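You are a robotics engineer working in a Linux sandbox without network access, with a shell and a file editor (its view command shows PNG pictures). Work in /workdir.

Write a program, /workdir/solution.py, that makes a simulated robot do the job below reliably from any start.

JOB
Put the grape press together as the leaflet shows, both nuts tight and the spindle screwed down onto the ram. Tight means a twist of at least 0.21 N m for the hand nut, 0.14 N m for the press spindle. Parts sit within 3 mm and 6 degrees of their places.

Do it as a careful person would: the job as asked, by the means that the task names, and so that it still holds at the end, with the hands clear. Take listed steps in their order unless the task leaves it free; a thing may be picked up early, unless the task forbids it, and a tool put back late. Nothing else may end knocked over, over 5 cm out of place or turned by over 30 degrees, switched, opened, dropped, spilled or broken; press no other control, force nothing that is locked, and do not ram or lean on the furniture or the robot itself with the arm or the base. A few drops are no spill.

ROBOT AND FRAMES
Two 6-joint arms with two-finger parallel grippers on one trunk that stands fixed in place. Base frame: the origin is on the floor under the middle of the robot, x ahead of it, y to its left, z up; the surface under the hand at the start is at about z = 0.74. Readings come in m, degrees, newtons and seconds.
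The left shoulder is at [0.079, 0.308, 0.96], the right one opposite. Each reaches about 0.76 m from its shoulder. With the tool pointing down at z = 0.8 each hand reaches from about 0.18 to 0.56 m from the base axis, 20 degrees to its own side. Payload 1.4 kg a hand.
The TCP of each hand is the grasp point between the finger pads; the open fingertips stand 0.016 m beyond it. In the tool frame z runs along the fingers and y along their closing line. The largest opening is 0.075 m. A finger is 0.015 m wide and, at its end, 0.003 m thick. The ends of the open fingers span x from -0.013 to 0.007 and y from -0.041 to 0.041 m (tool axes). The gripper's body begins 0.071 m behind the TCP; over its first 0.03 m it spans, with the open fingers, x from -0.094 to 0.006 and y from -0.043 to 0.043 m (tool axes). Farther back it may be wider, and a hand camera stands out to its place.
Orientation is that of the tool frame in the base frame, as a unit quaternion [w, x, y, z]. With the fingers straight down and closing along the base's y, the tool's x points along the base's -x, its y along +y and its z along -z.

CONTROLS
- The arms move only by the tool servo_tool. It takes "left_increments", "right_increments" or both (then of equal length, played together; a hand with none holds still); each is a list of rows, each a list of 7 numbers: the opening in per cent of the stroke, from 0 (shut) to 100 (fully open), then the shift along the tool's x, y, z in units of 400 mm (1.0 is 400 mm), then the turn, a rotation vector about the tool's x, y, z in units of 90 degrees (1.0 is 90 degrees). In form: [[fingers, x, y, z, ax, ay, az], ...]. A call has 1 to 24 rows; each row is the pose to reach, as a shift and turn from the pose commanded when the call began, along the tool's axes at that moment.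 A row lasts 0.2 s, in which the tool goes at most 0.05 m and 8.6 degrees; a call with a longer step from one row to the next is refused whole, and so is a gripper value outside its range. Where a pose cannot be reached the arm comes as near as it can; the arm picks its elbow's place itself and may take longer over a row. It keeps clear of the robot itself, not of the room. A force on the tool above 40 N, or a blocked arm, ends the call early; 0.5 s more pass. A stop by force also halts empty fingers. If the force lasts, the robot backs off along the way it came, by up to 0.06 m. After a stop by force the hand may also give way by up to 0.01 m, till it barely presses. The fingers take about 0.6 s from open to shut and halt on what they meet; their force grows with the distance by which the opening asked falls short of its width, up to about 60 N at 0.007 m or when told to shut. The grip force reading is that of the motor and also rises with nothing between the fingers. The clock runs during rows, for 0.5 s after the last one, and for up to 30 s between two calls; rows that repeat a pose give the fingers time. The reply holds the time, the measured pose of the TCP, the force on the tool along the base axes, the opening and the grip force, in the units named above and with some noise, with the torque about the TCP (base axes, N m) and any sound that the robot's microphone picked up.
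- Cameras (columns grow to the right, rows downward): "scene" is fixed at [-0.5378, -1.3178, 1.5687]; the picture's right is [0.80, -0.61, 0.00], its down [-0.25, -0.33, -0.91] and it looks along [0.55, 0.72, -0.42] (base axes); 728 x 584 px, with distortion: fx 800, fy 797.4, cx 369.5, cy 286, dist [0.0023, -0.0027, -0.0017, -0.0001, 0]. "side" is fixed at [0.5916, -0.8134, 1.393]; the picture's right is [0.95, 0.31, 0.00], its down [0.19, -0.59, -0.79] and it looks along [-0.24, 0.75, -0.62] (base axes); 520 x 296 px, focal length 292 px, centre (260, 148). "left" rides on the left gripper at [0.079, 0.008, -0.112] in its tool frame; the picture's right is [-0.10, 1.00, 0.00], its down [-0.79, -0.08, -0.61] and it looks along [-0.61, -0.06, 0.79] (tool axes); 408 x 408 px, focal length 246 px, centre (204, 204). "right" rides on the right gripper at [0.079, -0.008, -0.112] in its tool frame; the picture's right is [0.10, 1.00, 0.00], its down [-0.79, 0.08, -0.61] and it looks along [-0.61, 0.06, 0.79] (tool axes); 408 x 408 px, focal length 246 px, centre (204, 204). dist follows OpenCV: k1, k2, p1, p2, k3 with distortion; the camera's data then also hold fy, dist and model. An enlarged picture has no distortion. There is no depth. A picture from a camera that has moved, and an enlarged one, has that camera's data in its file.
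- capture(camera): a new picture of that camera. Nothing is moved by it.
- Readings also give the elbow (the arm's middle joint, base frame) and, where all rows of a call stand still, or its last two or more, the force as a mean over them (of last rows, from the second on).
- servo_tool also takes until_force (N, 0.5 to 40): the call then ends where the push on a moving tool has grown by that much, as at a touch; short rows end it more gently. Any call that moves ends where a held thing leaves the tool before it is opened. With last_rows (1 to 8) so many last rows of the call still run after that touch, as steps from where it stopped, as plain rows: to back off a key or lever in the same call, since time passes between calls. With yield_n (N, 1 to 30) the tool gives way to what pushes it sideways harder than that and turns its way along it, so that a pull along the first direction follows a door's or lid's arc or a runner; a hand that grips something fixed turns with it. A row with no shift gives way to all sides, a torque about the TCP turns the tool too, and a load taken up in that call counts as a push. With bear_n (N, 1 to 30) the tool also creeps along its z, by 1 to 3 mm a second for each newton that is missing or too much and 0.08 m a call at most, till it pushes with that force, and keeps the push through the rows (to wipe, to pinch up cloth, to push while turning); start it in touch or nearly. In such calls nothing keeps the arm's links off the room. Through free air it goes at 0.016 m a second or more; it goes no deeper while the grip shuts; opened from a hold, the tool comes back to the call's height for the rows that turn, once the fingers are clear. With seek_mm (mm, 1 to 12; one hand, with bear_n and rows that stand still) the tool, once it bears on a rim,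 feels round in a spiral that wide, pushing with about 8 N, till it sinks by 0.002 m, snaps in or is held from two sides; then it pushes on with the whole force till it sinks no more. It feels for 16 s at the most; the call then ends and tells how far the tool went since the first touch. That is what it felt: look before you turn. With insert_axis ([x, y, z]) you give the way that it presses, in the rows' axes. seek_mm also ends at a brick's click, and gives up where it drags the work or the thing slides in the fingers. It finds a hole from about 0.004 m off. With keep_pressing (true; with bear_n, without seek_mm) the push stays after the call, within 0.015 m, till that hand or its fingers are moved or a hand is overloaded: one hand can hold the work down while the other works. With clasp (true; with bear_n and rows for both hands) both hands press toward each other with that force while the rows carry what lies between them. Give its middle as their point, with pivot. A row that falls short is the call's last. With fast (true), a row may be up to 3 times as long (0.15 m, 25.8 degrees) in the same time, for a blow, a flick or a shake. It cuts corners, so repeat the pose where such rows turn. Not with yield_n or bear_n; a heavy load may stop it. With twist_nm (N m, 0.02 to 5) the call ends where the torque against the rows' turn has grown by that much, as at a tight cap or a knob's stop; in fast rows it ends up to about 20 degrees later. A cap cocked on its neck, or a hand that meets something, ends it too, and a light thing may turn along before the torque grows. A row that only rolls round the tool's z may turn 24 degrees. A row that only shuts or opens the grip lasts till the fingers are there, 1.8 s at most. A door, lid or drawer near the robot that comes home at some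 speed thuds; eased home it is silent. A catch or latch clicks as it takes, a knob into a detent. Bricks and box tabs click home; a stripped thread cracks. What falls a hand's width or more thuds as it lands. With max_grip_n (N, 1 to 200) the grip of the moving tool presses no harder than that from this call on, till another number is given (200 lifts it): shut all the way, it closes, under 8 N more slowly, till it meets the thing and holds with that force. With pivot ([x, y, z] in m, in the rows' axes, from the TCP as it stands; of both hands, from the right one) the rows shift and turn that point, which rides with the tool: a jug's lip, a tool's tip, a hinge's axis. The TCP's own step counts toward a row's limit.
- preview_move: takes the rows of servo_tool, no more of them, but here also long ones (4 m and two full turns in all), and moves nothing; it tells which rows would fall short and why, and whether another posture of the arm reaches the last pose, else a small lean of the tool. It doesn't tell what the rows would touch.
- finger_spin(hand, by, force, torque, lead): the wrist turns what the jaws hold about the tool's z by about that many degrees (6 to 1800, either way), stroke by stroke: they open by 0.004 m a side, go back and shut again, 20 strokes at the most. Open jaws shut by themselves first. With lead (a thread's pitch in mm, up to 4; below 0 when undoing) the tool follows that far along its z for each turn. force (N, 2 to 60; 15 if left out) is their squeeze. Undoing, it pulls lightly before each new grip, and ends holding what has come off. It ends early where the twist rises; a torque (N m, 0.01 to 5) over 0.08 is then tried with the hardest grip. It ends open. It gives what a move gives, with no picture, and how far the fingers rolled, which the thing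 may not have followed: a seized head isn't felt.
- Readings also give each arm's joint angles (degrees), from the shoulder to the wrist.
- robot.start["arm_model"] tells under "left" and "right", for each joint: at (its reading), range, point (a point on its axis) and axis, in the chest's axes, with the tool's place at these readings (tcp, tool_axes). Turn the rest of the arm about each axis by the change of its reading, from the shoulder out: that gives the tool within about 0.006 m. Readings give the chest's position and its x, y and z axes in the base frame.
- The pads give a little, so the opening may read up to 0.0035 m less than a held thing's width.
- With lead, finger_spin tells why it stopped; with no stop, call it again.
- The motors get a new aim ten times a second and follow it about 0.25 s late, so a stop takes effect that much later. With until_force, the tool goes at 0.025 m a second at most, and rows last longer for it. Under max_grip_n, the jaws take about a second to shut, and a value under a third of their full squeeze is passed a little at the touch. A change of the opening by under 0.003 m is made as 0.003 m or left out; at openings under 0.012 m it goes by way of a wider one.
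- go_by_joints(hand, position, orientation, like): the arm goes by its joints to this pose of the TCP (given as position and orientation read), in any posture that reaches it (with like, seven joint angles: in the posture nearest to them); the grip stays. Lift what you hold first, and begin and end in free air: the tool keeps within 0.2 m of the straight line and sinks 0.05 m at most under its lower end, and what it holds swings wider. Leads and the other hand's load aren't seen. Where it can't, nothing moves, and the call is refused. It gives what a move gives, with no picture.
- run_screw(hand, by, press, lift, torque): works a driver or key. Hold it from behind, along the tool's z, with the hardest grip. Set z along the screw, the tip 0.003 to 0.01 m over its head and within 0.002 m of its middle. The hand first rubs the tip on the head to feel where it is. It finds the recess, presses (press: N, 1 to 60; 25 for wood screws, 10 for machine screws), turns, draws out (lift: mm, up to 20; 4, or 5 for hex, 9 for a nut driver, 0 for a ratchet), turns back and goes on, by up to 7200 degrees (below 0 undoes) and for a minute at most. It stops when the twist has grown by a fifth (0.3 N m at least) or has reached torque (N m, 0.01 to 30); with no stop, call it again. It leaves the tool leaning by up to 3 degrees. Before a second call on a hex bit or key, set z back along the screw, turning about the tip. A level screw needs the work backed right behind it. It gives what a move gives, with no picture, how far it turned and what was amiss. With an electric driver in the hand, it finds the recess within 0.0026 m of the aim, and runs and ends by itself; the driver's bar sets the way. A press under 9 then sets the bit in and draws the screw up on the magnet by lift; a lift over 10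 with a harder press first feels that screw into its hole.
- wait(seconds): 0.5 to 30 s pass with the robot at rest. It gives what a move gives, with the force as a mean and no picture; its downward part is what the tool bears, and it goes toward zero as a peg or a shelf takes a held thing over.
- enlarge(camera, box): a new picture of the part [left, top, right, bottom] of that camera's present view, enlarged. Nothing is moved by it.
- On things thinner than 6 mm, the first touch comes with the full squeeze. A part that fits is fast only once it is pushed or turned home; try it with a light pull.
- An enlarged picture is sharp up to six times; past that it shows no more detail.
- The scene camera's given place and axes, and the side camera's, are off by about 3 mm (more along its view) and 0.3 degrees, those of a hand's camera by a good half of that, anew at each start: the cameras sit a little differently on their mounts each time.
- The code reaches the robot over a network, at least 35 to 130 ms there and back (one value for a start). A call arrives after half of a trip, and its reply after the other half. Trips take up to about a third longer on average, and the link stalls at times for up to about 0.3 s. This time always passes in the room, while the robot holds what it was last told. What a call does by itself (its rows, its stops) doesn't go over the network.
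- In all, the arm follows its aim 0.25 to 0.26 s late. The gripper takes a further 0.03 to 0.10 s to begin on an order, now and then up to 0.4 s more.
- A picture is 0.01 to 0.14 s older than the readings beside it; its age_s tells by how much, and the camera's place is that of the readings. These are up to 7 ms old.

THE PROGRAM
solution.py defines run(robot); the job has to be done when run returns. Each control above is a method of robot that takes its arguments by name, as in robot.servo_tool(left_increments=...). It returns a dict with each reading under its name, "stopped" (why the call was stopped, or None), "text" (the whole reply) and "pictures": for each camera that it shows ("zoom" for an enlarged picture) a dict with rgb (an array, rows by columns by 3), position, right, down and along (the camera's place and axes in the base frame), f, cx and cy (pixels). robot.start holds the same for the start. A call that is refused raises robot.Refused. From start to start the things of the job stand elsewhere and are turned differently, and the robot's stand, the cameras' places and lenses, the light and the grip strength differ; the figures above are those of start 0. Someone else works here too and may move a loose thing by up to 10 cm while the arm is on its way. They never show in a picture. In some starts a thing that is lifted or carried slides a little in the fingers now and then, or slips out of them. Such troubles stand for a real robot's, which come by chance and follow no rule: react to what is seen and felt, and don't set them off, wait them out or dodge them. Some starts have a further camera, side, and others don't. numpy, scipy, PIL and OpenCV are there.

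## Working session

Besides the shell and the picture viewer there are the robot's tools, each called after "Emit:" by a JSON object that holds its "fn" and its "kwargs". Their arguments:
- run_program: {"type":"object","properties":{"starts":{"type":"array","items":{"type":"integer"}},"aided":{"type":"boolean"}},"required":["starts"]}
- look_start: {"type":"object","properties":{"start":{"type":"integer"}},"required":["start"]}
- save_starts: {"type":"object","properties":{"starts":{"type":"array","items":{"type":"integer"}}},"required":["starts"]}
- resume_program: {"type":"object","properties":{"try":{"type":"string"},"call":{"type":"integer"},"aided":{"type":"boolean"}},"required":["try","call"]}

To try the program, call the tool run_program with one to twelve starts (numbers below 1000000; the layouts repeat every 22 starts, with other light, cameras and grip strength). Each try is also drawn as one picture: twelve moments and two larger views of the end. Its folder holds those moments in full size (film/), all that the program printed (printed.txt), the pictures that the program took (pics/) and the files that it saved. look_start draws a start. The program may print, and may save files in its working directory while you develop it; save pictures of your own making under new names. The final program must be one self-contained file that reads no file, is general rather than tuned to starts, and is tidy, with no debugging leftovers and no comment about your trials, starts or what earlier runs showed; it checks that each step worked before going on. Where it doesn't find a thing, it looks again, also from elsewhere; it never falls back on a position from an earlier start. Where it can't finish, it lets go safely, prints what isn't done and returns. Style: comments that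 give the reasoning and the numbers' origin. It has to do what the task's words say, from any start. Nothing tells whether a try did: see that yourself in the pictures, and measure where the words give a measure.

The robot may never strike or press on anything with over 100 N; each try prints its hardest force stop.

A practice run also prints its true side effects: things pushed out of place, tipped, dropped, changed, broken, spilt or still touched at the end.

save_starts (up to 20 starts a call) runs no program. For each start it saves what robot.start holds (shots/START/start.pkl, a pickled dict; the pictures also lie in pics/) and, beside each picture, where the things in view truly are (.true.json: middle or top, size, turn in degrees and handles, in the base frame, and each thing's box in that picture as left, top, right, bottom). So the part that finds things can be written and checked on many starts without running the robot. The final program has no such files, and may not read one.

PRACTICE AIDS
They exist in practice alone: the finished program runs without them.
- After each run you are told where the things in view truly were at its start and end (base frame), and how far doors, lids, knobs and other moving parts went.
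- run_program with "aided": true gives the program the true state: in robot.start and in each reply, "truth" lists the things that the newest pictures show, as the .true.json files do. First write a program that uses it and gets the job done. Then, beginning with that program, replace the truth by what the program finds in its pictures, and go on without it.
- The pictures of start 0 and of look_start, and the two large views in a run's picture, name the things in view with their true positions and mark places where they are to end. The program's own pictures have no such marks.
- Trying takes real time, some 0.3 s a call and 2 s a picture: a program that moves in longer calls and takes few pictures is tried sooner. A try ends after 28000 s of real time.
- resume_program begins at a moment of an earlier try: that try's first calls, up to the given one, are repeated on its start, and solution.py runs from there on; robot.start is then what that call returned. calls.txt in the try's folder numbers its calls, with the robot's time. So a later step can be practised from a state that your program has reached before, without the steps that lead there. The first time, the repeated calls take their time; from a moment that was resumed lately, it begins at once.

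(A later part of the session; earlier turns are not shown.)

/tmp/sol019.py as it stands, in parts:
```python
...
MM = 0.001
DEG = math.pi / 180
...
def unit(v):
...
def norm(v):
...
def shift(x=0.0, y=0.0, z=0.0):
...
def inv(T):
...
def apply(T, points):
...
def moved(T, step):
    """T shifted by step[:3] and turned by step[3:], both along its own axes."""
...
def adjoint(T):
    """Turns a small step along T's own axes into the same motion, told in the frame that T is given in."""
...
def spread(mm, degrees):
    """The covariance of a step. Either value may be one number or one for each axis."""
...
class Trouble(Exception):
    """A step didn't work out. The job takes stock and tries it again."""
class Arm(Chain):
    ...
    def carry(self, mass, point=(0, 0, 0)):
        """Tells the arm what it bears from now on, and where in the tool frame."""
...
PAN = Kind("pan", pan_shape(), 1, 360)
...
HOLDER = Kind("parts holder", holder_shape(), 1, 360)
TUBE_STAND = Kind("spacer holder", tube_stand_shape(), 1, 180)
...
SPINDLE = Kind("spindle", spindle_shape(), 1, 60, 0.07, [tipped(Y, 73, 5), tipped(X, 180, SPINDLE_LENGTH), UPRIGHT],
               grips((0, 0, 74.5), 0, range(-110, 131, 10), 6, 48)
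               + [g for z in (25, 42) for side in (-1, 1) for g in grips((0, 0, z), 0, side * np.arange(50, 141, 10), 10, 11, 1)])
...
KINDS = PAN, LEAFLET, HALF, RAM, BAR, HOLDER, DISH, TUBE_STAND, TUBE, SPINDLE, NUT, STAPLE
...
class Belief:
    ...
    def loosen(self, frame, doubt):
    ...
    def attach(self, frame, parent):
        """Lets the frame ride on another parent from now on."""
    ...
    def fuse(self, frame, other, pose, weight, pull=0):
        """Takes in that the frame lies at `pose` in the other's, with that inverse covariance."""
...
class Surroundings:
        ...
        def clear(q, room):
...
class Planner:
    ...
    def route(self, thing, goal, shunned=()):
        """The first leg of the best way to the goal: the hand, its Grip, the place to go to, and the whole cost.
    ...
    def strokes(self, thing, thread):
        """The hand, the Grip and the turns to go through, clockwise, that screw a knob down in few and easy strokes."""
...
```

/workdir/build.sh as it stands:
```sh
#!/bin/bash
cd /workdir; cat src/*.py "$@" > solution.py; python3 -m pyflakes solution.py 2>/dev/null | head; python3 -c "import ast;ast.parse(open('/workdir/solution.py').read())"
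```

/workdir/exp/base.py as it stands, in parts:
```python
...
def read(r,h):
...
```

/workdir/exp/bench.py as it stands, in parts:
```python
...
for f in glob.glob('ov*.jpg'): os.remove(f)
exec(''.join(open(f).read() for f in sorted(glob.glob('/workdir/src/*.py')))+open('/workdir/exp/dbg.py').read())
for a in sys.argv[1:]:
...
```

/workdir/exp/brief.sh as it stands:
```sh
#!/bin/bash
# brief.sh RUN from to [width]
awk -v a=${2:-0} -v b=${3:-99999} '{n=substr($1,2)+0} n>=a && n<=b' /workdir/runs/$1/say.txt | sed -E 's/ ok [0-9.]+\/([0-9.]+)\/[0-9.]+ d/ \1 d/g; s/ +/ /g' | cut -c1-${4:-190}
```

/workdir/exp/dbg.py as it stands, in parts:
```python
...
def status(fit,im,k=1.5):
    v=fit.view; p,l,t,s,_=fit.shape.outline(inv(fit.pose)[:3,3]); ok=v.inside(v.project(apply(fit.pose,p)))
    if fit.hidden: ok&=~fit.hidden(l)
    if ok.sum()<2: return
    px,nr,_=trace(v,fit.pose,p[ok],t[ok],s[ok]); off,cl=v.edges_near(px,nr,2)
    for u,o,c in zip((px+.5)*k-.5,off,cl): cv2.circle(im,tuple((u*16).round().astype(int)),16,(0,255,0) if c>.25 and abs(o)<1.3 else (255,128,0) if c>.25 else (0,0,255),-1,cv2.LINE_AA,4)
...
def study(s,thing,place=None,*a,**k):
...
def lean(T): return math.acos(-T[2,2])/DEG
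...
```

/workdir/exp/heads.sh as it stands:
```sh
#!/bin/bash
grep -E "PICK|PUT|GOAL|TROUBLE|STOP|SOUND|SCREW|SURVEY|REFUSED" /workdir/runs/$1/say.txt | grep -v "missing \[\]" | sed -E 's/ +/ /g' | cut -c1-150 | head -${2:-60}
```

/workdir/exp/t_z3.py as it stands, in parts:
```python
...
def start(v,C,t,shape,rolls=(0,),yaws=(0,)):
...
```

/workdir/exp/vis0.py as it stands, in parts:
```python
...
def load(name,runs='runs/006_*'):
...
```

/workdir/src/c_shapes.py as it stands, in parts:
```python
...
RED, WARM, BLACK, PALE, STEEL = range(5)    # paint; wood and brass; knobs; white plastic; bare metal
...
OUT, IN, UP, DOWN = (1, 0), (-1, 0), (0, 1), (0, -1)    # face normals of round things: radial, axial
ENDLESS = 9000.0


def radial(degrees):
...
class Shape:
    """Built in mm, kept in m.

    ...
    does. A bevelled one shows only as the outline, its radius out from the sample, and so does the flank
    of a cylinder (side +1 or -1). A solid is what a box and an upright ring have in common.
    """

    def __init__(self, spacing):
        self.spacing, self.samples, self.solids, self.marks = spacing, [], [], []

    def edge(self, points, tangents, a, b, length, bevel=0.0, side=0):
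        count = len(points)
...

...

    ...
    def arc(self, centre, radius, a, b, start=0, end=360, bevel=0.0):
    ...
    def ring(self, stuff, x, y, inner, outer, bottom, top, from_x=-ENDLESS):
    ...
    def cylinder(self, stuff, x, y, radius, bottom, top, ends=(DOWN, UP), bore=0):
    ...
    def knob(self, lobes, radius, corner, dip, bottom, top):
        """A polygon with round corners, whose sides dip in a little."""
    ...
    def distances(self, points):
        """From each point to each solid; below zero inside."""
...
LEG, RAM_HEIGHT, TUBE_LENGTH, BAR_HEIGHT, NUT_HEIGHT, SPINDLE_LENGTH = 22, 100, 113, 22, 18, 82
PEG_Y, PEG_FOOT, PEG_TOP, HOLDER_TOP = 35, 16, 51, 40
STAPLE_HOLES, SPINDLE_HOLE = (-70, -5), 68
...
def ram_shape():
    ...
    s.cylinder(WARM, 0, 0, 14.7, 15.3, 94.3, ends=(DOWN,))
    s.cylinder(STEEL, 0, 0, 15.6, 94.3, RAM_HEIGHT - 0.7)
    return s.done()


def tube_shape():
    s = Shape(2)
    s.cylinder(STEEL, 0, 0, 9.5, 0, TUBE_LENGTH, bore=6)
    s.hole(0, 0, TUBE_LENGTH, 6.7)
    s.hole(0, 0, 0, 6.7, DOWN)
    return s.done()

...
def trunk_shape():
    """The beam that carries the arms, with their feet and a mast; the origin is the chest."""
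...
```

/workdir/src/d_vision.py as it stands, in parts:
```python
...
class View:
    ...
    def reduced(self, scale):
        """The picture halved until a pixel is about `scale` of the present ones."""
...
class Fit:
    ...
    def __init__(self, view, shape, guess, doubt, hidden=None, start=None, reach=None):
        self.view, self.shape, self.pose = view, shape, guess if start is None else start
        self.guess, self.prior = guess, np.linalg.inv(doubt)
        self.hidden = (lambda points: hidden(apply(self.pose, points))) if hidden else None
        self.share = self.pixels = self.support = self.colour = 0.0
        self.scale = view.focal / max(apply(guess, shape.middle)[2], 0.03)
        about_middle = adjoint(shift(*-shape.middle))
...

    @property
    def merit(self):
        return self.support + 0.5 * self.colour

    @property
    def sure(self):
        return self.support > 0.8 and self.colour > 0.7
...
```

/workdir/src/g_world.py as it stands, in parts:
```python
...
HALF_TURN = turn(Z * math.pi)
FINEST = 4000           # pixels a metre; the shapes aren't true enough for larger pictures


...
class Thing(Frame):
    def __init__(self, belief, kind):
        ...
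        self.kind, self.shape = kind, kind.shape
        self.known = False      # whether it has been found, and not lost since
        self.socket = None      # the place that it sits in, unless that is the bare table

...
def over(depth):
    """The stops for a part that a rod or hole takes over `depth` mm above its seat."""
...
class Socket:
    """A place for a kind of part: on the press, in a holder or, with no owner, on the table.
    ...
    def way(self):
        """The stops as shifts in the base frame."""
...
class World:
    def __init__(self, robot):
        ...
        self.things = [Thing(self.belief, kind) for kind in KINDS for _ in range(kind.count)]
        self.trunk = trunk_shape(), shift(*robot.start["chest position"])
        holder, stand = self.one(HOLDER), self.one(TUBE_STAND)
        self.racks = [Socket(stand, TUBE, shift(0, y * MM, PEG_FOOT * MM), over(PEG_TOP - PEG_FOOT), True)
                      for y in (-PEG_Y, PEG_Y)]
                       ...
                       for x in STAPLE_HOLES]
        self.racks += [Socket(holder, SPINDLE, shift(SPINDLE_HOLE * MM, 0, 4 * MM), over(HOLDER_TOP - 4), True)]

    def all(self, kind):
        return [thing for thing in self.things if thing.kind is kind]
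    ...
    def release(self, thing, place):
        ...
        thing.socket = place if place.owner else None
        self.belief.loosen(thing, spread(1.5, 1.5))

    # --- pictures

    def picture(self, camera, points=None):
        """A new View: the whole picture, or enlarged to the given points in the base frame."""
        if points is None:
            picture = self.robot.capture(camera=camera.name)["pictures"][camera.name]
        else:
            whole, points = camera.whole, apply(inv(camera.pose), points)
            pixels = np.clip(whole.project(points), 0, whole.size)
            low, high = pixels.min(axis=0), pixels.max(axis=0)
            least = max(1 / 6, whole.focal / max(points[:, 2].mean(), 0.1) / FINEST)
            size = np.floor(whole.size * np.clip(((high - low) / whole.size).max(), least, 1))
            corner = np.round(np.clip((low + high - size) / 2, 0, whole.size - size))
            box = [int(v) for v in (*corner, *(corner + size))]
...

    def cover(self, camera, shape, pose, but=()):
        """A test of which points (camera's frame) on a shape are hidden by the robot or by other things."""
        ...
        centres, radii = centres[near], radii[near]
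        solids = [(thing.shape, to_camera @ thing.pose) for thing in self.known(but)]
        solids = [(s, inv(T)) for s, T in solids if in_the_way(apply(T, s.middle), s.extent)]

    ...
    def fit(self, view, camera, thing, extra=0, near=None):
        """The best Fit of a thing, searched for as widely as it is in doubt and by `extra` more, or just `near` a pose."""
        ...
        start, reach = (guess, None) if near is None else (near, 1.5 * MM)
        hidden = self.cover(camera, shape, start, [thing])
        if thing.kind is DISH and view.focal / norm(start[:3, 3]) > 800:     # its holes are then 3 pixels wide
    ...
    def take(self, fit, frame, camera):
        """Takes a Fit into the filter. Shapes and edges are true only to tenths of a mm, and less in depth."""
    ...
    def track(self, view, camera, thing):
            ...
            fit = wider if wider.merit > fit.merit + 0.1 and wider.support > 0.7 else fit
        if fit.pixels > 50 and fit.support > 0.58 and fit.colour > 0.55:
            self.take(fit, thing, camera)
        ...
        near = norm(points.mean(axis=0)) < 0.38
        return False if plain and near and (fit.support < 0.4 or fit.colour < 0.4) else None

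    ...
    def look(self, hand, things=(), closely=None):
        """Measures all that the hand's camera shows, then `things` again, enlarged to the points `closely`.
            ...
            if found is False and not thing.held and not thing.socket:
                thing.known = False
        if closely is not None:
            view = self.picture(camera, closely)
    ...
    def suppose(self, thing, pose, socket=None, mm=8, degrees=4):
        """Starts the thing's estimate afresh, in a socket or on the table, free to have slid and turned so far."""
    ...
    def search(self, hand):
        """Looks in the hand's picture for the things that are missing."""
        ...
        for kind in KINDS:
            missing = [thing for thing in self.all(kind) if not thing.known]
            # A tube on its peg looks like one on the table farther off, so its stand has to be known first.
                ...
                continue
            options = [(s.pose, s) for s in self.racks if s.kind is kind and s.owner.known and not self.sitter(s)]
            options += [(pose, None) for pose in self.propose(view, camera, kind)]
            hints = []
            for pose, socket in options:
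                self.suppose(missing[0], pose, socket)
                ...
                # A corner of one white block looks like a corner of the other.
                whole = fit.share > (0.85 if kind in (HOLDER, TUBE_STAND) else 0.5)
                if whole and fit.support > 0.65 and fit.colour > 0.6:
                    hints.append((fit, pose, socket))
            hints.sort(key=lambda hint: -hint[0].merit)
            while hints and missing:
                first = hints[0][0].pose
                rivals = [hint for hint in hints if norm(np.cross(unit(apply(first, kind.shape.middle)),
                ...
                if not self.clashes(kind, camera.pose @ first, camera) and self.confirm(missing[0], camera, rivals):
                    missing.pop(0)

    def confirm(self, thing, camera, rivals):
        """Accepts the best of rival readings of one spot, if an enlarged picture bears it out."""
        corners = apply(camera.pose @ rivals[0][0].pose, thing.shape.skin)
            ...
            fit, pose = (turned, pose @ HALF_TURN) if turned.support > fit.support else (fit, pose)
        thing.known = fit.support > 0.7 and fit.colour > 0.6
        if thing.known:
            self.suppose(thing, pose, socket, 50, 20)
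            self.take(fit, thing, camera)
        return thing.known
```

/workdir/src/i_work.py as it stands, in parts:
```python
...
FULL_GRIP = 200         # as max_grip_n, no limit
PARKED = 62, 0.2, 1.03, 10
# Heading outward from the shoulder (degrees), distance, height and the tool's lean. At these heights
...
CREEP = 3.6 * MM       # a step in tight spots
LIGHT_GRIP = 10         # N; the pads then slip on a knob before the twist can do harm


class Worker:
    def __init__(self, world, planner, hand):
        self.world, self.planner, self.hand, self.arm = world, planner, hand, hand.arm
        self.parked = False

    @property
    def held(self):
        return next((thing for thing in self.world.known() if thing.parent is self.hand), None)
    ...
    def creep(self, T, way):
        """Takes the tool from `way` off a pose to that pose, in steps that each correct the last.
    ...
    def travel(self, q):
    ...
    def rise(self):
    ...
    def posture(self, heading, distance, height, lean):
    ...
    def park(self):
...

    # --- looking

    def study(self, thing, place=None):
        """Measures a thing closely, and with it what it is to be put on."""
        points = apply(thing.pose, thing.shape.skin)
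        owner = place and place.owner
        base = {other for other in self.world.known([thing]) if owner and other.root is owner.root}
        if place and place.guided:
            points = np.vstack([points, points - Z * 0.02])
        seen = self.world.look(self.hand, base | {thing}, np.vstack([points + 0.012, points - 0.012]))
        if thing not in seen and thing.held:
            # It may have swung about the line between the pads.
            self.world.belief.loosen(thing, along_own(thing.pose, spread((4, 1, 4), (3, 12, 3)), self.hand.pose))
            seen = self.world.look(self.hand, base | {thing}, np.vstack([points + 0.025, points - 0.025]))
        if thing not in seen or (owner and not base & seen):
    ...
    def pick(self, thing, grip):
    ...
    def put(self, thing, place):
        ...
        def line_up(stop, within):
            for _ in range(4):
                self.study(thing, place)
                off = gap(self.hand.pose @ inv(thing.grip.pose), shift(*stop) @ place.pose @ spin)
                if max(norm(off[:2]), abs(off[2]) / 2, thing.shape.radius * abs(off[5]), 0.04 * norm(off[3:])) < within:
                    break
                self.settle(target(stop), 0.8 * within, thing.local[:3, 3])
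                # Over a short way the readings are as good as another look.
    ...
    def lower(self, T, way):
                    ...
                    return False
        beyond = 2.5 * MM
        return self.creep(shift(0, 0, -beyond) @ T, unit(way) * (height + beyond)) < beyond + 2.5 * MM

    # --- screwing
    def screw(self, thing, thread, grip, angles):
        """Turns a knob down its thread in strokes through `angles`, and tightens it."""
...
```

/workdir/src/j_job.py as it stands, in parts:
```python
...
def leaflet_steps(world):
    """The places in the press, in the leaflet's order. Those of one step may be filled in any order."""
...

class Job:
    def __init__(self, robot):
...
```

```bash
cd /workdir && python3 - <<'P'
import re
def sub(f,a,b,n=1):
    s=open(f).read(); assert s.count(a)>=1,(f,a); open(f,'w').write(s.replace(a,b) if n==0 else s.replace(a,b,n))
c='src/c_shapes.py'
sub(c,'''    of a cylinder (side +1 or -1). A solid is what a box and an upright ring have in common.
    """

    def __init__(self, spacing):
        self.spacing, self.samples, self.solids, self.marks = spacing, [], [], []
''','''    of a cylinder (side +1 or -1). A solid is what a box and an upright ring have in common.
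    `finest` is the largest picture, in pixels a metre, that the shape is true enough for.
    """

    def __init__(self, spacing, finest=FINEST):
        self.spacing, self.finest, self.samples, self.solids, self.marks = spacing, finest, [], [], []
''')
sub(c,"ENDLESS = 9000.0\n","ENDLESS = 9000.0\nFINEST = 4000\n")
sub('src/g_world.py',"FINEST = 4000           # pixels a metre; the shapes aren't true enough for larger pictures\n","")
sub(c,'''    s = Shape(2)
    s.knob(6, 25, 5.5, 0.1, 67.8, 81.2)
    s.ring(BLACK, 0, 0, 0, 20, 66.5, SPINDLE_LENGTH - 0.5)
    s.cylinder(BLACK, 0, 0, 9.2, 60.5, 66.5, ends=(DOWN,))
    s.cylinder(STEEL, 0, 0, 5.5, 5, 60.5, ends=())''','''    s = Shape(2, finest=1500)
    s.knob(6, 24.6, 7, -0.2, 68.5, 81.2)
    s.ring(BLACK, 0, 0, 0, 20, 66.5, SPINDLE_LENGTH - 0.5)
    s.cylinder(BLACK, 0, 0, 9.2, 61, 66.5, ends=(DOWN,))
    s.cylinder(STEEL, 0, 0, 5.5, 5, 61, ends=())''')
sub(c,'''    s.cylinder(STEEL, 0, 0, 15.6, 94.3, RAM_HEIGHT - 0.7)
''','''    s.cylinder(STEEL, 0, 0, 15.6, 94.3, RAM_HEIGHT - 1)
    s.arc(Z * RAM_HEIGHT, 14.6, (1, 1), UP)
''')
v='src/d_vision.py'
sub(v,'''        self.view, self.shape, self.pose = view, shape, guess if start is None else start
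''','''        depth = max(apply(guess, shape.middle)[2], 0.03)
        view = view.reduced(view.focal / depth / shape.finest)
        self.view, self.shape, self.pose = view, shape, guess if start is None else start
''')
sub(v,"self.scale = view.focal / max(apply(guess, shape.middle)[2], 0.03)","self.scale = view.focal / depth")
sub('exp/dbg.py',"    v=fit.view; p,l,t,s,_=","    v=fit.view; k=len(im)/v.size[1]; p,l,t,s,_=")

w='src/g_world.py'
sub(w,'''        self.known = False      # whether it has been found, and not lost since
''','''        self.found = False      # and not lost since
''')
sub(w,'''    @property
    def root(self):''','''    @property
    def known(self):
        return self.found and self.root.found

    @property
    def root(self):''')
sub(w,'''        self.trunk = trunk_shape(), shift(*robot.start["chest position"])
''','''        self.trunk = trunk_shape(), shift(*robot.start["chest position"])
        self.leads = []         # spots that are worth a look for what is missing
''')
sub(w,'''        self.racks += [Socket(holder, SPINDLE, shift(SPINDLE_HOLE * MM, 0, 4 * MM), over(HOLDER_TOP - 4), True)]
''','''        self.racks += [Socket(holder, SPINDLE, shift(SPINDLE_HOLE * MM, 0, 4 * MM), over(HOLDER_TOP - 4), True)]
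        self.sockets = list(self.racks)     # and the places in the press that have been worked on
''')
sub(w,'''        self.belief.loosen(thing, spread(1.5, 1.5))

''','''        self.belief.loosen(thing, spread(1.5, 1.5))

    def bed(self, thing, place):
        """A part that seems to lie on its seat lies flat on it. That leaves the pictures only two axes to tell."""
        miss = place.miss(thing) * [0, 0, 1, 1, 1, 0]
        if place.owner and abs(miss[2]) < 5 * MM and norm(miss[3:]) < 5 * DEG:
            weight = np.diag([0, 0, 1, 1, 1, 0]) @ np.linalg.inv(spread(0.4, 0.5))
            self.belief.fuse(thing, place.owner, moved(thing.local, -miss), weight)

    def lose(self, thing):
        self.leads.append(thing.middle)
        self.belief.attach(thing, None)
        thing.found, thing.socket = False, None

''')
sub(w,'''        solids = [(thing.shape, to_camera @ thing.pose) for thing in self.known(but)]
''','''        solids = [(thing.shape, to_camera @ thing.pose) for thing in self.things
                  if thing is not but and (thing.known or (thing.found and thing.root is but))]
''')
sub(w,"def cover(self, camera, shape, pose, but=()):","def cover(self, camera, shape, pose, but):")
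sub(w,"self.cover(camera, shape, start, [thing])","self.cover(camera, shape, start, thing)")
sub(w,'''                thing.known = False
        if closely''','''                self.lose(thing)
        if closely''')
sub(w,"missing = [thing for thing in self.all(kind) if not thing.known]","missing = [thing for thing in self.all(kind) if not thing.found]")
sub(w,"options = [(s.pose, s) for s in self.racks if","options = [(s.pose, s) for s in self.sockets if")
sub(w,'''                whole = fit.share > (0.85 if kind in (HOLDER, TUBE_STAND) else 0.5)
                if whole and fit.support > 0.65 and fit.colour > 0.6:
                    hints.append((fit, pose, socket))
''','''                whole = fit.share > (0.85 if kind in (HOLDER, TUBE_STAND) else 0.5)
                if whole and fit.support > 0.65 and fit.colour > 0.6:
                    hints.append((fit, pose, socket))
                elif fit.share > 0.35 and fit.sure:
                    glimpses.append((fit.merit, apply(pose, kind.shape.middle)))
''')
sub(w,"            hints = []\n","            hints, glimpses = [], []\n")
sub(w,'''                    missing.pop(0)
''','''                    missing.pop(0)
            if missing and glimpses:
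                self.leads.append(max(glimpses, key=lambda glimpse: glimpse[0])[1])
''')
sub(w,'''        thing.known = fit.support > 0.7 and fit.colour > 0.6
        if thing.known:
            self.suppose(thing, pose, socket, 50, 20)
            self.take(fit, thing, camera)
        return thing.known''','''        thing.found = fit.support > 0.7 and fit.colour > 0.6
        if thing.found:
            self.suppose(thing, pose, socket, 50, 20)
            self.take(fit, thing, camera)
        return thing.found''')
sub(w,"if fit.pixels > 50 and fit.support > 0.58 and fit.colour > 0.55:","if fit.pixels > 50 and fit.support > 0.63 and fit.colour > 0.55:")
sub(w,"return False if plain and near and (fit.support < 0.4 or fit.colour < 0.4) else None","return False if plain and near and fit.merit < 0.85 and fit.support < 0.63 else None")

k='src/i_work.py'
s=open(k).read()
a=s.index("PARKED = "); b=s.index("class Worker")
s=s[:a]+'''LIGHT_GRIP = 10         # N; the pads then slip on a knob before the twist can do harm
CREEP = 3.6 * MM        # a step in tight spots
# How the tool has to stand for a spot to be in the middle of the picture's free part: the spot's distance
# from the shoulder, the tool's distance, its height and its lean. The tallest thing's top is at 1.0 m.
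VANTAGE = np.array([[0.15, 0.18, 1.0, -8], [0.2, 0.2, 1.0, -3], [0.37, 0.29, 1.02, 10], [0.555, 0.38, 1.05, 22],
                    [0.67, 0.47, 1.05, 25]])
PARKED = 62, 0.2, 1.03, 10


'''+s[b:]
open(k,'w').write(s)
sub(k,'''    # --- looking

''','''    # --- looking

    def scout(self, spot):
        """Looks at a spot on the table for the things that are missing."""
        x, y, _ = spot - self.arm.base
        heading = np.clip(self.arm.sign * math.atan2(y, x) / DEG, -65, 110)
        if not self.held:
            self.arm.width = 10 * MM
        self.rise()
        self.travel(self.posture(heading, *(np.interp(math.hypot(x, y), VANTAGE[:, 0], row) for row in VANTAGE.T[1:])))
        self.world.look(self.hand)
        self.world.search(self.hand)

''')
sub(k,'''        self.study(thing, place)
        self.rise()

    def lower''','''        self.study(thing, place)
        self.world.bed(thing, place)
        self.rise()

    def lower''')
sub(k,'''        beyond = 2.5 * MM
        return self.creep(shift(0, 0, -beyond) @ T, unit(way) * (height + beyond)) < beyond + 2.5 * MM
''','''        # Heights are known to some 3 mm, and whatever a part could catch on is over 10 mm high.
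        beyond = 4 * MM
        return self.creep(shift(0, 0, -beyond) @ T, unit(way) * (height + beyond)) < beyond + 6 * MM
''')
j='src/j_job.py'
s=open(j).read()
s=s[:s.index("class Job")]+'''# Where to look for things: headings outward from each shoulder (degrees) and distances. The second round fills the gaps.
LOOKOUTS = ([(-25, 0.25), (-60, 0.33), (-45, 0.55), (-8, 0.55), (30, 0.5), (25, 0.28)],
            [(70, 0.25), (110, 0.25), (68, 0.52), (12, 0.67), (10, 0.4), (-28, 0.67), (-30, 0.4), (-62, 0.5), (-45, 0.15), (0, 0.15)])


class Job:
    def __init__(self, robot):
        self.world = World(robot)
        self.planner = Planner(self.world)
        self.workers = {hand: Worker(self.world, self.planner, hand) for hand in self.world.hands}
        self.steps = leaflet_steps(self.world)
        self.shunned = {thing: [] for thing in self.world.things}
        self.finished = []

    def worker(self, hand):
        """The hand's Worker, once the other arm is out of its way."""
        for other in self.workers.values():
            if other.hand is not hand:
                other.park()
        return self.workers[hand]

    def survey(self, kinds):
        """Looks at one spot after another until all things of these kinds are found. Leads come first."""
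        world, visited = self.world, []
        spots = [(hand, hand.arm.base + distance * radial(hand.arm.sign * heading))
                 for lookouts in LOOKOUTS for hand in world.hands for heading, distance in lookouts]
        if world.leads:
            spots.sort(key=lambda entry: min(norm((entry[1] - lead)[:2]) for lead in world.leads))
        while spots and not all(thing.known for kind in kinds for thing in world.all(kind)):
            while world.leads:
                lead = world.leads.pop()
                if len(visited) < 40 and all(norm((lead - spot)[:2]) > 0.07 for spot in visited):
                    spots.insert(0, (min(world.hands, key=lambda hand: norm(lead - hand.arm.base)), lead))
            hand, spot = spots.pop(0)
            visited.append(spot)
            self.worker(hand).scout(spot)
        world.leads.clear()

    def seated(self, goal, lenience):
        """Whether a part sits in the place, with a margin to the 3 mm allowed that narrows with each try."""
        thing = self.world.sitter(goal)
        if not thing:
            return False
        miss = goal.miss(thing)
        aside = (adjoint(shift(*-thing.shape.middle * (X + Y))) @ miss)[:2]
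        allowed = (2 + 0.5 * lenience + 2 * goal.guided) * MM
        return (max(norm(aside), abs(miss[5]) * thing.shape.radius * (not goal.guided)) < allowed
                and miss[2] < 5 * MM and norm(miss[3:5]) < (5 + 3 * goal.guided) * DEG)

    def fill(self, goal):
        """Brings a part to its place in the press."""
        puts = 0
        if goal not in self.world.sockets:
            self.world.sockets.append(goal)
        for _ in range(14):
            if self.seated(goal, max(puts - 1, 0)):
                return
            sitter = self.world.sitter(goal)
            loose = [thing for thing in self.world.all(goal.kind) if thing.known and thing.root is not goal.owner.root]
            routes = []
            for thing in [sitter] if sitter else [thing for thing in loose if thing.held] or loose:
                try:
                    routes.append((*self.planner.route(thing, goal, self.shunned[thing]), thing))
                except Trouble:
                    continue
            if not routes:
                raise Trouble(f"no {goal.kind.name} can be brought to its place")
            hand, grip, place, _, thing = min(routes, key=lambda route: route[3])
            worker = self.worker(hand)
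            if thing.held:
                worker.put(thing, place)
                puts += place is goal
            else:
                self.shunned[thing].append((hand, grip.square))
                worker.pick(thing, grip)
                self.shunned[thing].pop()
        raise Trouble(f"the {goal.kind.name} doesn't stay in its place")

    def complete(self, goal):
        if not isinstance(goal, Thread):
            return self.fill(goal)
        self.fill(goal.start)
        thing = self.world.sitter(goal.start)
        hand, grip, angles = self.planner.strokes(thing, goal)
        self.worker(hand).screw(thing, goal, grip, angles)

    def take_stock(self):
        for worker in self.workers.values():
            thing = worker.held
            if thing and worker.arm.opening < 1.5 * MM:
                self.world.lose(thing)
                worker.arm.carry(0)

    def achieve(self, goal):
        for _ in range(4):
            try:
                self.survey([PAN, goal.kind])
                return self.complete(goal)
            except Trouble:
                self.take_stock()
        raise Trouble("giving up")

    def do(self):
        for worker in self.workers.values():
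            worker.park()
        self.survey(KINDS)
        for step in self.steps:
            for goal in sorted(step, key=lambda goal: -apply(goal.pose, goal.kind.shape.middle)[0]):
                self.achieve(goal)
        for worker in self.workers.values():
            worker.park()


def run(robot):
    Job(robot).do()
'''
open(j,'w').write(s)
P
grep -n "\.known *=" src/*.py exp/dbg.py exp/bench.py exp/t_plan.py exp/t_det.py exp/exact.py | cut -c1-160; ./build.sh exp/dbg.py; export OMP_NUM_THREADS=1 OPENBLAS_NUM_THREADS=1; rm -f /tmp/snap_*; (timeout 550 python3 exp/bench.py 019_start1 0 62 &  timeout 550 python3 exp/bench.py 019_start0 0 450; wait); grep -h -E "spindle|WRONG|TROUBLE" /tmp/b_019_start[01]/say.txt | grep -v missing | cut -c1-150; grep -h "ram" /tmp/b_019_start0/say.txt | tail -8 | cut -c1-220
```

```text
exp/t_plan.py:30:        w.suppose(th,P,so); th.known=True
T87 the strainer dish isn't seen where it should be
92 s
131 s
[14]   confirm spindle True 0.85/0.94/0.99 z 0.88/0.99 [ 417. -425.  761.] tilt 73 None 
[87] TROUBLE the strainer dish isn't seen where it should be
[10]   confirm spindle False 0.67/0.86/0.99 z 0.69/0.99 [ 550. -233.  757.] tilt 73 None 
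[10]   confirm spindle False 0.50/0.84/0.95 z 0.69/0.90 [ 550. -294.  757.] tilt 73 None 
[20]   confirm spindle False 0.60/0.67/0.99 z 0.49/0.29 [ 170. -487.  753.] tilt 72 None 
[28]   confirm spindle False 1.00/0.77/0.97 z 0.42/0.94 [ 507. -550.  756.] tilt 73 None 
[32]   confirm spindle False 0.58/0.70/0.74 z 0.46/0.64 [589. -75. 757.] tilt 73 None 
[47]   confirm spindle True 1.00/0.95/0.99 z 0.81/0.99 [ 552. -236.  757.] tilt 70 None 
[9]   confirm ram True 1.00/0.97/1.00 z 0.90/0.99 [ 417. -256.  790.] tilt 0 None 
```

```bash
cd /workdir && sed -i 's/th.known=True/th.found=True/' exp/t_plan.py; ls runs/019_start0/pics/*.png | sed 's/.*\///' | sort -n | sed -n '52,66p' | tr '\n' ' '; ls runs/019_start0/pics/*.png | wc -l;  sed -n 48,50p /tmp/b_019_start0/say.txt | cut -c1-260; python3 - <<'P'
import pickle,glob
st,ev=pickle.load(open('runs/019_start0/events.pkl','rb'))
print(len(ev),ev[-1]['call'],ev[-1]['pics'][-1][0])
P
```

```text
080_left.png 081_zoom.png 088_left.png 089_zoom.png 093_left.png 094_zoom.png 096_left.png 097_zoom.png 104_left.png 105_zoom.png 109_left.png 110_zoom.png 119_left.png 120_zoom.png 125_left.png 433
[87]   study pan no 0.26/0.26/0.30 d0.0, dish GONE 0.41/0.29/0.89 d0.0, z:pan no 0.54/0.31/0.87 d0.0, z:dish GONE 0.96/0.04/0.96 d0.0, pan no 0.26/0.23/0.32 d0.0, dish GONE 0.65/0.24/0.91 d0.0, z:pan no 0.55/0.32/0.87 d0.0, z:dish GONE 0.96/0.04/0.96 d0.0 miss
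27 85 56
```

```bash
cd /workdir && ./build.sh exp/dbg.py && mkdir -p old/src020 && cp src/*.py exp/dbg.py old/src020/
```

```text
(no output)
```

Emit:
{"fn": "run_program", "kwargs": {"starts": [0,1,3,4,6,7,8,9], "aided": true}}

```text
start 0: the program ran to its end; ended at 765 s after 499 calls; force stops 0; side effects: bp spacer1 is still touched; picture: runs/020_start0/film.png
truly, at the start (base frame, m): press pan middle [0.465, 0.045, 0.825], turned -95.0 degrees; strainer dish middle [0.306, 0.262, 0.748], turned 113.0 degrees; basket half middle [0.606, 0.268, 0.782], turned 91.0 degrees; basket half middle [0.525, 0.382, 0.782], turned -82.0 degrees; brass staple middle [0.595, -0.315, 0.759], turned 69.0 degrees; spacer tube middle [0.31, 0.405, 0.812], turned -91.0 degrees; brass staple middle [0.5, -0.406, 0.759], turned -59.0 degrees; spacer tube middle [0.38, 0.404, 0.812], turned -91.0 degrees; press ram middle [0.425, -0.258, 0.79], turned -30.0 degrees; crossbar middle [0.26, -0.173, 0.751], turned 88.0 degrees; hand nut middle [0.432, -0.363, 0.749], turned -130.0 degrees; hand nut middle [0.32, -0.278, 0.749], turned -118.0 degrees; press spindle middle [0.426, -0.438, 0.757], turned 75.0 degrees; spacer holder middle [0.345, 0.405, 0.765], turned -91.0 degrees; press parts holder middle [0.545, -0.22, 0.76], turned -90.0 degrees
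truly, at the end (base frame, m): press pan middle [0.465, 0.045, 0.825], turned -95.0 degrees; strainer dish middle [0.482, 0.045, 0.761], turned -76.0 degrees; basket half middle [0.483, 0.075, 0.795], turned 86.0 degrees; basket half middle [0.477, 0.011, 0.795], turned -94.0 degrees; brass staple middle [0.403, 0.05, 0.828], turned 82.0 degrees; spacer tube middle [0.487, 0.143, 0.809], turned -125.0 degrees; brass staple middle [0.556, 0.036, 0.828], turned -97.0 degrees; spacer tube middle [0.468, -0.058, 0.993], turned -144.0 degrees; press ram middle [0.482, 0.042, 0.806], turned -6.0 degrees; crossbar middle [0.26, -0.173, 0.751], turned 88.0 degrees; hand nut middle [0.432, -0.363, 0.749], turned -130.0 degrees; hand nut middle [0.32, -0.278, 0.749], turned -118.0 degrees; press spindle middle [0.426, -0.438, 0.757], turned 75.0 degrees; press parts holder middle [0.545, -0.22, 0.76], turned -90.0 degrees; press leaflet middle [0.732, -0.046, 0.873], turned -101.0 degrees
T429 the spacer tube isn't seen where it should be
T444 the spacer tube isn't seen where it should be
T490 the pan isn't seen where it should be
T493 the pan isn't seen where it should be
T496 the pan isn't seen where it should be
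T499 the pan isn't seen where it should be
T499 giving up
  ~~~~^^^^^^^^
  File "solution.py", line 2280, in achieve
    raise Trouble("giving up")
<run_path>.Trouble: giving up

calls 499 real 1750 cpu 227 sim 764

start 1: the program did not end by itself; ended at 107 s after 40 calls; force stops 0; side effects: none; picture: runs/020_start1/film.png
truly, at the start (base frame, m): press pan middle [0.413, 0.193, 0.825], turned -80.0 degrees; strainer dish middle [0.3, 0.421, 0.748], turned -88.0 degrees; basket half middle [0.476, 0.407, 0.782], turned 89.0 degrees; basket half middle [0.525, 0.531, 0.782], turned -124.0 degrees; brass staple middle [0.418, -0.121, 0.759], turned 179.0 degrees; spacer tube middle [0.286, 0.615, 0.812], turned -112.0 degrees; brass staple middle [0.232, -0.048, 0.759], turned -56.0 degrees; spacer tube middle [0.351, 0.589, 0.812], turned -112.0 degrees; press ram middle [0.363, -0.043, 0.79], turned 86.0 degrees; crossbar middle [0.418, -0.293, 0.751], turned 107.0 degrees; hand nut middle [0.62, -0.066, 0.749], turned 60.0 degrees; hand nut middle [0.655, 0.079, 0.749], turned -88.0 degrees; press spindle middle [0.559, -0.228, 0.757], turned 77.0 degrees; spacer holder middle [0.319, 0.602, 0.765], turned -112.0 degrees; press parts holder middle [0.545, -0.07, 0.76], turned -90.0 degrees
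truly, at the end (base frame, m): press pan middle [0.413, 0.193, 0.825], turned -80.0 degrees; strainer dish middle [0.3, 0.421, 0.748], turned -88.0 degrees; basket half middle [0.476, 0.407, 0.782], turned 89.0 degrees; basket half middle [0.525, 0.531, 0.782], turned -124.0 degrees; brass staple middle [0.418, -0.121, 0.759], turned 179.0 degrees; spacer tube middle [0.286, 0.615, 0.812], turned -112.0 degrees; brass staple middle [0.232, -0.048, 0.759], turned -56.0 degrees; spacer tube middle [0.351, 0.589, 0.812], turned -112.0 degrees; press ram middle [0.363, -0.043, 0.79], turned 86.0 degrees; crossbar middle [0.418, -0.293, 0.751], turned 107.0 degrees; hand nut middle [0.62, -0.066, 0.749], turned 60.0 degrees; hand nut middle [0.655, 0.079, 0.749], turned -88.0 degrees; press spindle middle [0.559, -0.228, 0.757], turned 77.0 degrees; spacer holder middle [0.319, 0.602, 0.765], turned -112.0 degrees

start 3: the simulator could not run this start; take another

start 4: the simulator could not run this start; take another

start 6: the program ran to its end; ended at 799 s after 491 calls; force stops 0; side effects: none; picture: runs/020_start6/film.png
truly, at the start (base frame, m): press pan middle [0.479, 0.235, 0.825], turned -86.0 degrees; strainer dish middle [0.307, 0.454, 0.748], turned 169.0 degrees; basket half middle [0.566, 0.623, 0.782], turned 127.0 degrees; basket half middle [0.547, 0.455, 0.782], turned 85.0 degrees; brass staple middle [0.373, -0.256, 0.759], turned -19.0 degrees; spacer tube middle [0.289, 0.565, 0.812], turned -88.0 degrees; brass staple middle [0.498, -0.237, 0.759], turned -116.0 degrees; spacer tube middle [0.359, 0.568, 0.812], turned -88.0 degrees; press ram middle [0.382, -0.017, 0.79], turned 81.0 degrees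; crossbar middle [0.269, -0.09, 0.751], turned -86.0 degrees; hand nut middle [0.435, -0.155, 0.749], turned -55.0 degrees; hand nut middle [0.495, 0.023, 0.749], turned 30.0 degrees; press spindle middle [0.575, -0.209, 0.781], turned -126.0 degrees; spacer holder middle [0.324, 0.567, 0.765], turned -88.0 degrees
truly, at the end (base frame, m): press pan middle [0.479, 0.235, 0.825], turned -86.0 degrees; strainer dish middle [0.494, 0.234, 0.761], turned 56.0 degrees; basket half middle [0.489, 0.267, 0.795], turned 95.0 degrees; basket half middle [0.499, 0.202, 0.795], turned -83.0 degrees; brass staple middle [0.571, 0.243, 0.828], turned -74.0 degrees; spacer tube middle [0.289, 0.565, 0.812], turned -88.0 degrees; brass staple middle [0.274, 0.091, 0.746], turned -120.0 degrees; spacer tube middle [0.359, 0.568, 0.812], turned -88.0 degrees; press ram middle [0.382, -0.017, 0.79], turned 81.0 degrees; crossbar middle [0.269, -0.09, 0.751], turned -86.0 degrees; hand nut middle [0.435, -0.155, 0.749], turned -55.0 degrees; hand nut middle [0.495, 0.023, 0.749], turned 30.0 degrees; press spindle middle [0.575, -0.209, 0.781], turned -126.0 degrees; press parts holder middle [0.538, -0.12, 0.76], turned -91.0 degrees
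T356 the fingers didn't shut on the staple as they should
T359 the staple isn't seen where it should be
T363 the staple isn't seen where it should be
T485 the staple isn't seen where it should be
T491 no staple can be brought to its place
T491 no staple can be brought to its place
T491 no staple can be brought to its place
T491 giving up
  ~~~~^^^^^^^^
  File "solution.py", line 2280, in achieve
    raise Trouble("giving up")
<run_path>.Trouble: giving up

calls 491 real 1804 cpu 280 sim 796

start 7: the simulator could not run this start; take another

start 8: the program ran to its end; ended at 985 s after 376 calls; force stops 0; side effects: none; picture: runs/020_start8/film.png
truly, at the start (base frame, m): press pan middle [0.462, 0.179, 0.825], turned -90.0 degrees; strainer dish middle [0.262, 0.335, 0.748], turned -80.0 degrees; basket half middle [0.504, 0.391, 0.782], turned -99.0 degrees; basket half middle [0.339, 0.651, 0.782], turned 84.0 degrees; brass staple middle [0.455, 0.013, 0.759], turned -66.0 degrees; spacer tube middle [0.313, 0.501, 0.812], turned -77.0 degrees; brass staple middle [0.463, -0.317, 0.759], turned 85.0 degrees; spacer tube middle [0.381, 0.516, 0.812], turned -77.0 degrees; press ram middle [0.273, 0.106, 0.79], turned 124.0 degrees; crossbar middle [0.258, -0.185, 0.751], turned -92.0 degrees; hand nut middle [0.2, -0.065, 0.749], turned -13.0 degrees; hand nut middle [0.458, -0.357, 0.749], turned 92.0 degrees; press spindle middle [0.379, -0.057, 0.757], turned 33.0 degrees; spacer holder middle [0.347, 0.509, 0.765], turned -77.0 degrees; press parts holder middle [0.495, -0.12, 0.76], turned -90.0 degrees
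truly, at the end (base frame, m): press pan middle [0.462, 0.179, 0.825], turned -90.0 degrees; strainer dish middle [0.475, 0.18, 0.761], turned 170.0 degrees; basket half middle [0.504, 0.391, 0.782], turned -99.0 degrees; basket half middle [0.363, 0.65, 0.772], turned -29.0 degrees; brass staple middle [0.455, 0.013, 0.759], turned -66.0 degrees; spacer tube middle [0.313, 0.501, 0.812], turned -77.0 degrees; brass staple middle [0.463, -0.317, 0.759], turned 85.0 degrees; spacer tube middle [0.381, 0.516, 0.812], turned -77.0 degrees; press ram middle [0.273, 0.106, 0.79], turned 124.0 degrees; crossbar middle [0.258, -0.185, 0.751], turned -92.0 degrees; hand nut middle [0.2, -0.065, 0.749], turned -13.0 degrees; hand nut middle [0.458, -0.357, 0.749], turned 92.0 degrees; press spindle middle [0.379, -0.057, 0.757], turned 33.0 degrees; spacer holder middle [0.347, 0.509, 0.765], turned -77.0 degrees
T242 the fingers didn't shut on the basket half as they should
T242 the left arm finds no clear way
T247 the basket half isn't seen where it should be
T376 the basket half isn't seen where it should be
T376 giving up
  ~~~~^^^^^^^^
  File "solution.py", line 2280, in achieve
    raise Trouble("giving up")
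<run_path>.Trouble: giving up

calls 376 real 2131 cpu 666 sim 984

start 9: the simulator could not run this start; take another
```

```bash
cd /workdir; ls runs/020_start1 | head -20 | tr '\n' ' '; tail -3 runs/020_start1/printed.txt; tail -3 runs/020_start1/calls.txt | cut -c1-200; ls runs | grep 020; free -g | head -2; nproc; for s in 0 6 8; do echo == $s; bash exp/heads.sh 020_start$s 60 | tail -n +2 | awk '!/GOAL/' | tail -22; done
```

```text
calls.txt film film.png ov0006.jpg ov0007.jpg ov0008.jpg ov0009.jpg ov0010.jpg ov0011.jpg ov0012.jpg ov0013.jpg ov0014.jpg ov0015.jpg ov0017.jpg ov0019.jpg ov0020.jpg ov0021.jpg ov0022.jpg ov0023.jpg ov0024.jpg 38 106.6 s servo_tool
39 106.6 s capture
40 106.8 s capture
020_start0
020_start1
020_start3
020_start4
020_start6
020_start7
020_start8
020_start9
               total        used        free      shared  buff/cache   available
Mem:               3           0           3           0           0           3
2
== 0
[232] PUT right staple pan [556.1 45.3 808.3] t=427
[264] PICK right staple at [ 601.2 -305.7 758.7] cost 0.2 t=463
[281] PUT right staple pan [403.1 54.7 808.9] t=483
[312] PICK right ram at [ 432.4 -251.1 790.5] cost 0.3 t=519
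[327] PUT right ram pan [479.2 52.9 756.7] t=538
[363] PICK left ram at [481.6 54. 807.2] cost 0.2 t=590
[388] PUT left ram pan [479.2 53.3 756.7] t=623
[425] PICK left spacer tube at [370.2 411.7 812.9] cost 0.3 t=668
[429] TROUBLE the spacer tube isn't seen where it should be
[429] PICK left spacer tube at [300.6 411.9 812.7] cost 0.3 t=674
[444] TROUBLE the spacer tube isn't seen where it should be
[444] PUT left spacer tube pan [484.2 153.1 752.5] t=690
[473] PICK left spacer tube at [370.9 411.8 812.9] cost 0.4 t=733
[487] PUT left spacer tube pan [473.6 -46.6 753. ] t=750
[490] TROUBLE the pan isn't seen where it should be
[490] PUT left spacer tube pan [473.6 -46.5 753. ] t=756
[493] TROUBLE the pan isn't seen where it should be
[493] PUT left spacer tube pan [473.6 -46.5 753. ] t=759
[496] TROUBLE the pan isn't seen where it should be
[496] PUT left spacer tube pan [473.7 -46.5 753. ] t=761
[499] TROUBLE the pan isn't seen where it should be
[499] TROUBLE giving up
== 6
[200] PUT left basket half pan [490. 231.2 752.3] t=421
[244] PICK left basket half at [490.4 263.6 794.9] cost 0.9 t=471
[265] PUT left basket half pan [490. 230.5 752.3] t=498
[309] PICK right staple at [ 367.1 -262.4 758.7] cost 0.0 t=550
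[322] PUT right staple None [ 325. -100. 740.] t=564
[342] PICK left staple at [ 336.7 -119.1 755.6] cost 0.2 t=593
[356] TROUBLE the fingers didn't shut on the staple as they should
[356] PICK left staple at [ 334.1 -109.7 753.7] cost 0.3 t=614
[359] TROUBLE the staple isn't seen where it should be
[359] PICK left staple at [ 334. -109.7 753.7] cost 0.5 t=617
[363] TROUBLE the staple isn't seen where it should be
[369] PICK right staple at [ 337. -120.3 746. ] cost 0.6 t=634
[382] PUT right staple None [325. 285. 740.] t=654
[407] PICK left staple at [326.7 289. 761.1] cost 0.4 t=695
[420] PUT left staple pan [568.2 234.3 808.3] t=709
[449] PICK right staple at [ 494. -244. 758.7] cost 0.6 t=744
[466] PUT right staple None [290. 75. 740.] t=764
[485] TROUBLE the staple isn't seen where it should be
[491] TROUBLE no staple can be brought to its place
[491] TROUBLE no staple can be brought to its place
[491] TROUBLE no staple can be brought to its place
[491] TROUBLE giving up
== 8
[168] SURVEY missing ['spindle']
[169] PICK left strainer dish at [276.8 328. 748.5] cost 0.1 t=583
[187] PUT left strainer dish pan [483.7 162.9 752.1] t=603
[218] SURVEY missing ['leaflet', 'spindle']
[218] PICK left basket half at [369.1 643.5 782.7] cost 0.8 t=640
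[242] TROUBLE the fingers didn't shut on the basket half as they should
[242] SURVEY missing ['leaflet', 'spindle']
[242] PICK left basket half at [368.6 643.1 782.9] cost 0.7 t=671
[242] TROUBLE the left arm finds no clear way
[242] SURVEY missing ['leaflet', 'spindle']
[242] PICK left basket half at [368.6 643.1 782.9] cost 1.1 t=671
[247] TROUBLE the basket half isn't seen where it should be
[371] SURVEY missing ['basket half']
[372] PICK left basket half at [521.4 372.3 782.2] cost 0.1 t=982
[376] TROUBLE the basket half isn't seen where it should be
[376] TROUBLE giving up
```

```bash
cd /workdir && bash exp/brief.sh 020_start0 352 499 230 | grep -v -E "settle|travel|SURVEY"
```

```text
[352] study pan 0.84 d0.7, ram 0.98 d0.2, z:ram 0.95 d0.2, z:pan 0.93 d0.1 miss(0.4 -0.5 2.6|-0.1 -0.2 0.0) err[ 1.7 -1.5 0.5] t0
[354] creep [0. 0. 6.] 2 lag 3.8 (1.4 0.5 3.8|0.3 -0.4 -0.1)
[354] lower True (1.4 0.5 -0.2|0.3 -0.4 -0.1)
[359] study pan 0.90 d1.0, ram 0.94 d1.5, z:ram 0.94 d0.7, z:pan 0.98 d0.0 miss(1.3 -0.4 1.6|0.1 -0.3 -0.0) err[ 2.5 -2.7 1.5] t0
[363] PICK left ram at [481.6 54. 807.2] cost 0.2 t=590
[367] study ram 0.94 d2.3, z:ram 0.91 d0.4 tilt0
[374] study ram 0.96 d0.2, z:ram 0.94 d0.2 tilt0
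[388] study ram 0.89 d1.3, z:ram 0.84 d0.1 tilt0
[388] held (0.1 0.2 1.5|-0.4 0.1 0.2) open 30.2 tilt 20
[388] PUT left ram pan [479.2 53.3 756.7] t=623
[391] study pan 0.94 d1.0, ram 0.88 d0.0, z:ram 0.83 d0.0, z:pan 0.96 d0.0 miss(1.9 2.0 97.4|0.0 0.2 -0.0) err[-0.3 -1. 0.3] t1
[395] study pan 0.92 d0.5, ram 0.87 d0.0, z:ram 0.84 d0.0, z:pan 0.94 d0.0 miss(0.2 2.3 89.9|0.2 0.3 -0.0) err[-0.8 -0.6 -0.2] t1
[398] study pan 0.95 d0.4, ram 0.94 d0.1, z:ram 0.95 d0.3, z:pan 0.92 d0.0 miss(0.1 1.8 28.0|0.1 -0.0 -0.0) err[-1.2 -1.8 -0.1] t0
[401] creep [0. 0. 9.5] 3 lag 1.9 (1.6 -0.6 1.9|-0.0 -0.3 0.0)
[403] study pan 0.96 d0.7, ram 0.96 d0.1, z:ram 0.95 d0.2, z:pan 0.91 d0.0 miss(1.4 -0.3 18.5|-0.1 -0.3 -0.0) err[-1. -1. 0.4] t0
[410] creep [ 0.1 0. 14.5] 5 lag -0.2 (-0.3 0.1 -0.2|-0.1 -0.1 0.1)
[412] study pan 0.95 d0.1, ram 0.96 d0.3, z:ram 0.95 d0.2, z:pan 0.97 d0.0 miss(-1.0 -0.3 2.1|-0.5 0.0 -0.0) err[-0.3 -2. 1. ] t0
[419] creep [0. 0. 6.] 2 lag 4.8 (2.0 0.1 4.8|-0.3 -0.4 -0.1)
[419] lower True (2.0 0.1 0.8|-0.3 -0.4 -0.1)
[424] study pan 0.86 d1.5, ram 0.93 d1.3, z:ram 0.91 d1.2, z:pan 0.91 d0.0 miss(0.6 -0.5 1.9|-0.5 0.0 -0.0) err[-1.7 -2.6 1.8] t0
[425] GOAL spacer tube
[425] PICK left spacer tube at [370.2 411.7 812.9] cost 0.3 t=668
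[429] TROUBLE the spacer tube isn't seen where it should be
[429] study tube no 0.81/0.58/0.96 d0.0, z:tube no 0.81/0.56/0.96 d0.0 tilt0
[429] PICK left spacer tube at [300.6 411.9 812.7] cost 0.3 t=674
[432] study tube 0.81 d0.1, z:tube 0.79 d0.1 tilt0
[435] study tube 0.46 d0.2, z:tube 0.85 d0.1 tilt0
[444] TROUBLE the spacer tube isn't seen where it should be
[444] study tube no 0.96/0.62/0.95 d0.0, z:tube no 0.86/0.59/0.96 d0.0, tube no 0.86/0.62/0.96 d0.0, z:tube no 0.86/0.56/0.96 d0.0 tilt1
[444] PUT left spacer tube pan [484.2 153.1 752.5] t=690
[448] study pan 0.95 d1.2, tube 0.95 d1.0, z:tube 1.00 d0.3, z:pan 0.96 d0.1 miss(3.5 -1.6 183.7|-0.1 -0.1 0.0) err[-0.4 0.9 -0.8] t0
[452] study pan 0.95 d0.6, tube 0.94 d0.1, z:tube 0.98 d0.1, z:pan 0.96 d0.1 miss(0.5 1.4 168.0|0.3 -0.0 0.0) err[-0.5 1. -0.5] t0
[455] creep [0. 0. 8.] 3 lag 1.5 (0.0 0.6 1.5|0.1 -0.2 0.3)
[457] study pan 0.97 d0.3, tube 0.94 d0.1, z:tube 0.99 d0.0, z:pan 0.98 d0.0 miss(-0.1 0.3 162.6|-0.2 -0.1 -0.0) err[-0.7 1.1 0.1] t0
[460] creep [ 0. 0. 10.8] 3 lag 1.9 (-0.7 -1.0 1.9|-0.1 0.0 -0.0)
[467] creep [0. 0. 9.] 3 lag 3.4 (0.1 -0.8 3.4|-0.0 -0.1 -0.2)
[467] lower True (0.1 -0.8 -0.6|-0.0 -0.1 -0.2)
[472] study pan 0.92 d1.6, tube 0.98 d0.6, z:tube 0.97 d0.7, z:pan 0.99 d0.1 miss(-0.3 0.2 0.3|-0.0 -0.0 -0.0) err[-0.3 0.3 -0.2] t0
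[473] GOAL spacer tube
[473] PICK left spacer tube at [370.9 411.8 812.9] cost 0.4 t=733
[477] study tube no 0.92/0.57/0.96 d0.0, z:tube 0.65 d0.4 tilt0
[481] study tube 0.77 d0.5, z:tube 0.78 d0.2 tilt0
[487] study tube 0.71 d0.2, z:tube 0.73 d0.0 tilt2
[487] held (-0.2 0.1 -1.7|-0.0 -0.4 0.0) open 16.9 tilt 41
[487] PUT left spacer tube pan [473.6 -46.6 753. ] t=750
[490] TROUBLE the pan isn't seen where it should be
[490] study tube 0.98 d0.3, z:tube 0.96 d0.1 miss(-5.4 -0.3 185.6|-0.6 -0.6 0.0) err[-0.4 -0.6 -0.9] t1
[490] PUT left spacer tube pan [473.6 -46.5 753. ] t=756
[493] TROUBLE the pan isn't seen where it should be
[493] study tube 0.97 d0.1, z:tube 0.95 d0.1 miss(-5.4 -1.0 189.0|-0.6 -0.2 0.0) err[-0.3 0.1 -0.5] t1
[493] PUT left spacer tube pan [473.6 -46.5 753. ] t=759
[496] TROUBLE the pan isn't seen where it should be
[496] study tube 0.98 d0.1, z:tube 0.97 d0.0 miss(-3.9 -1.2 189.3|-0.5 -0.1 0.0) err[-0.1 0.6 -1.2] t1
[496] PUT left spacer tube pan [473.7 -46.5 753. ] t=761
[499] TROUBLE the pan isn't seen where it should be
[499] study tube 0.98 d0.0, z:tube 0.96 d0.0 miss(-2.8 -0.3 183.9|-0.2 0.2 0.0) err[-0.4 0.3 -0.6] t0
[499] TROUBLE giving up
[499] Traceback (most recent call last):
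```

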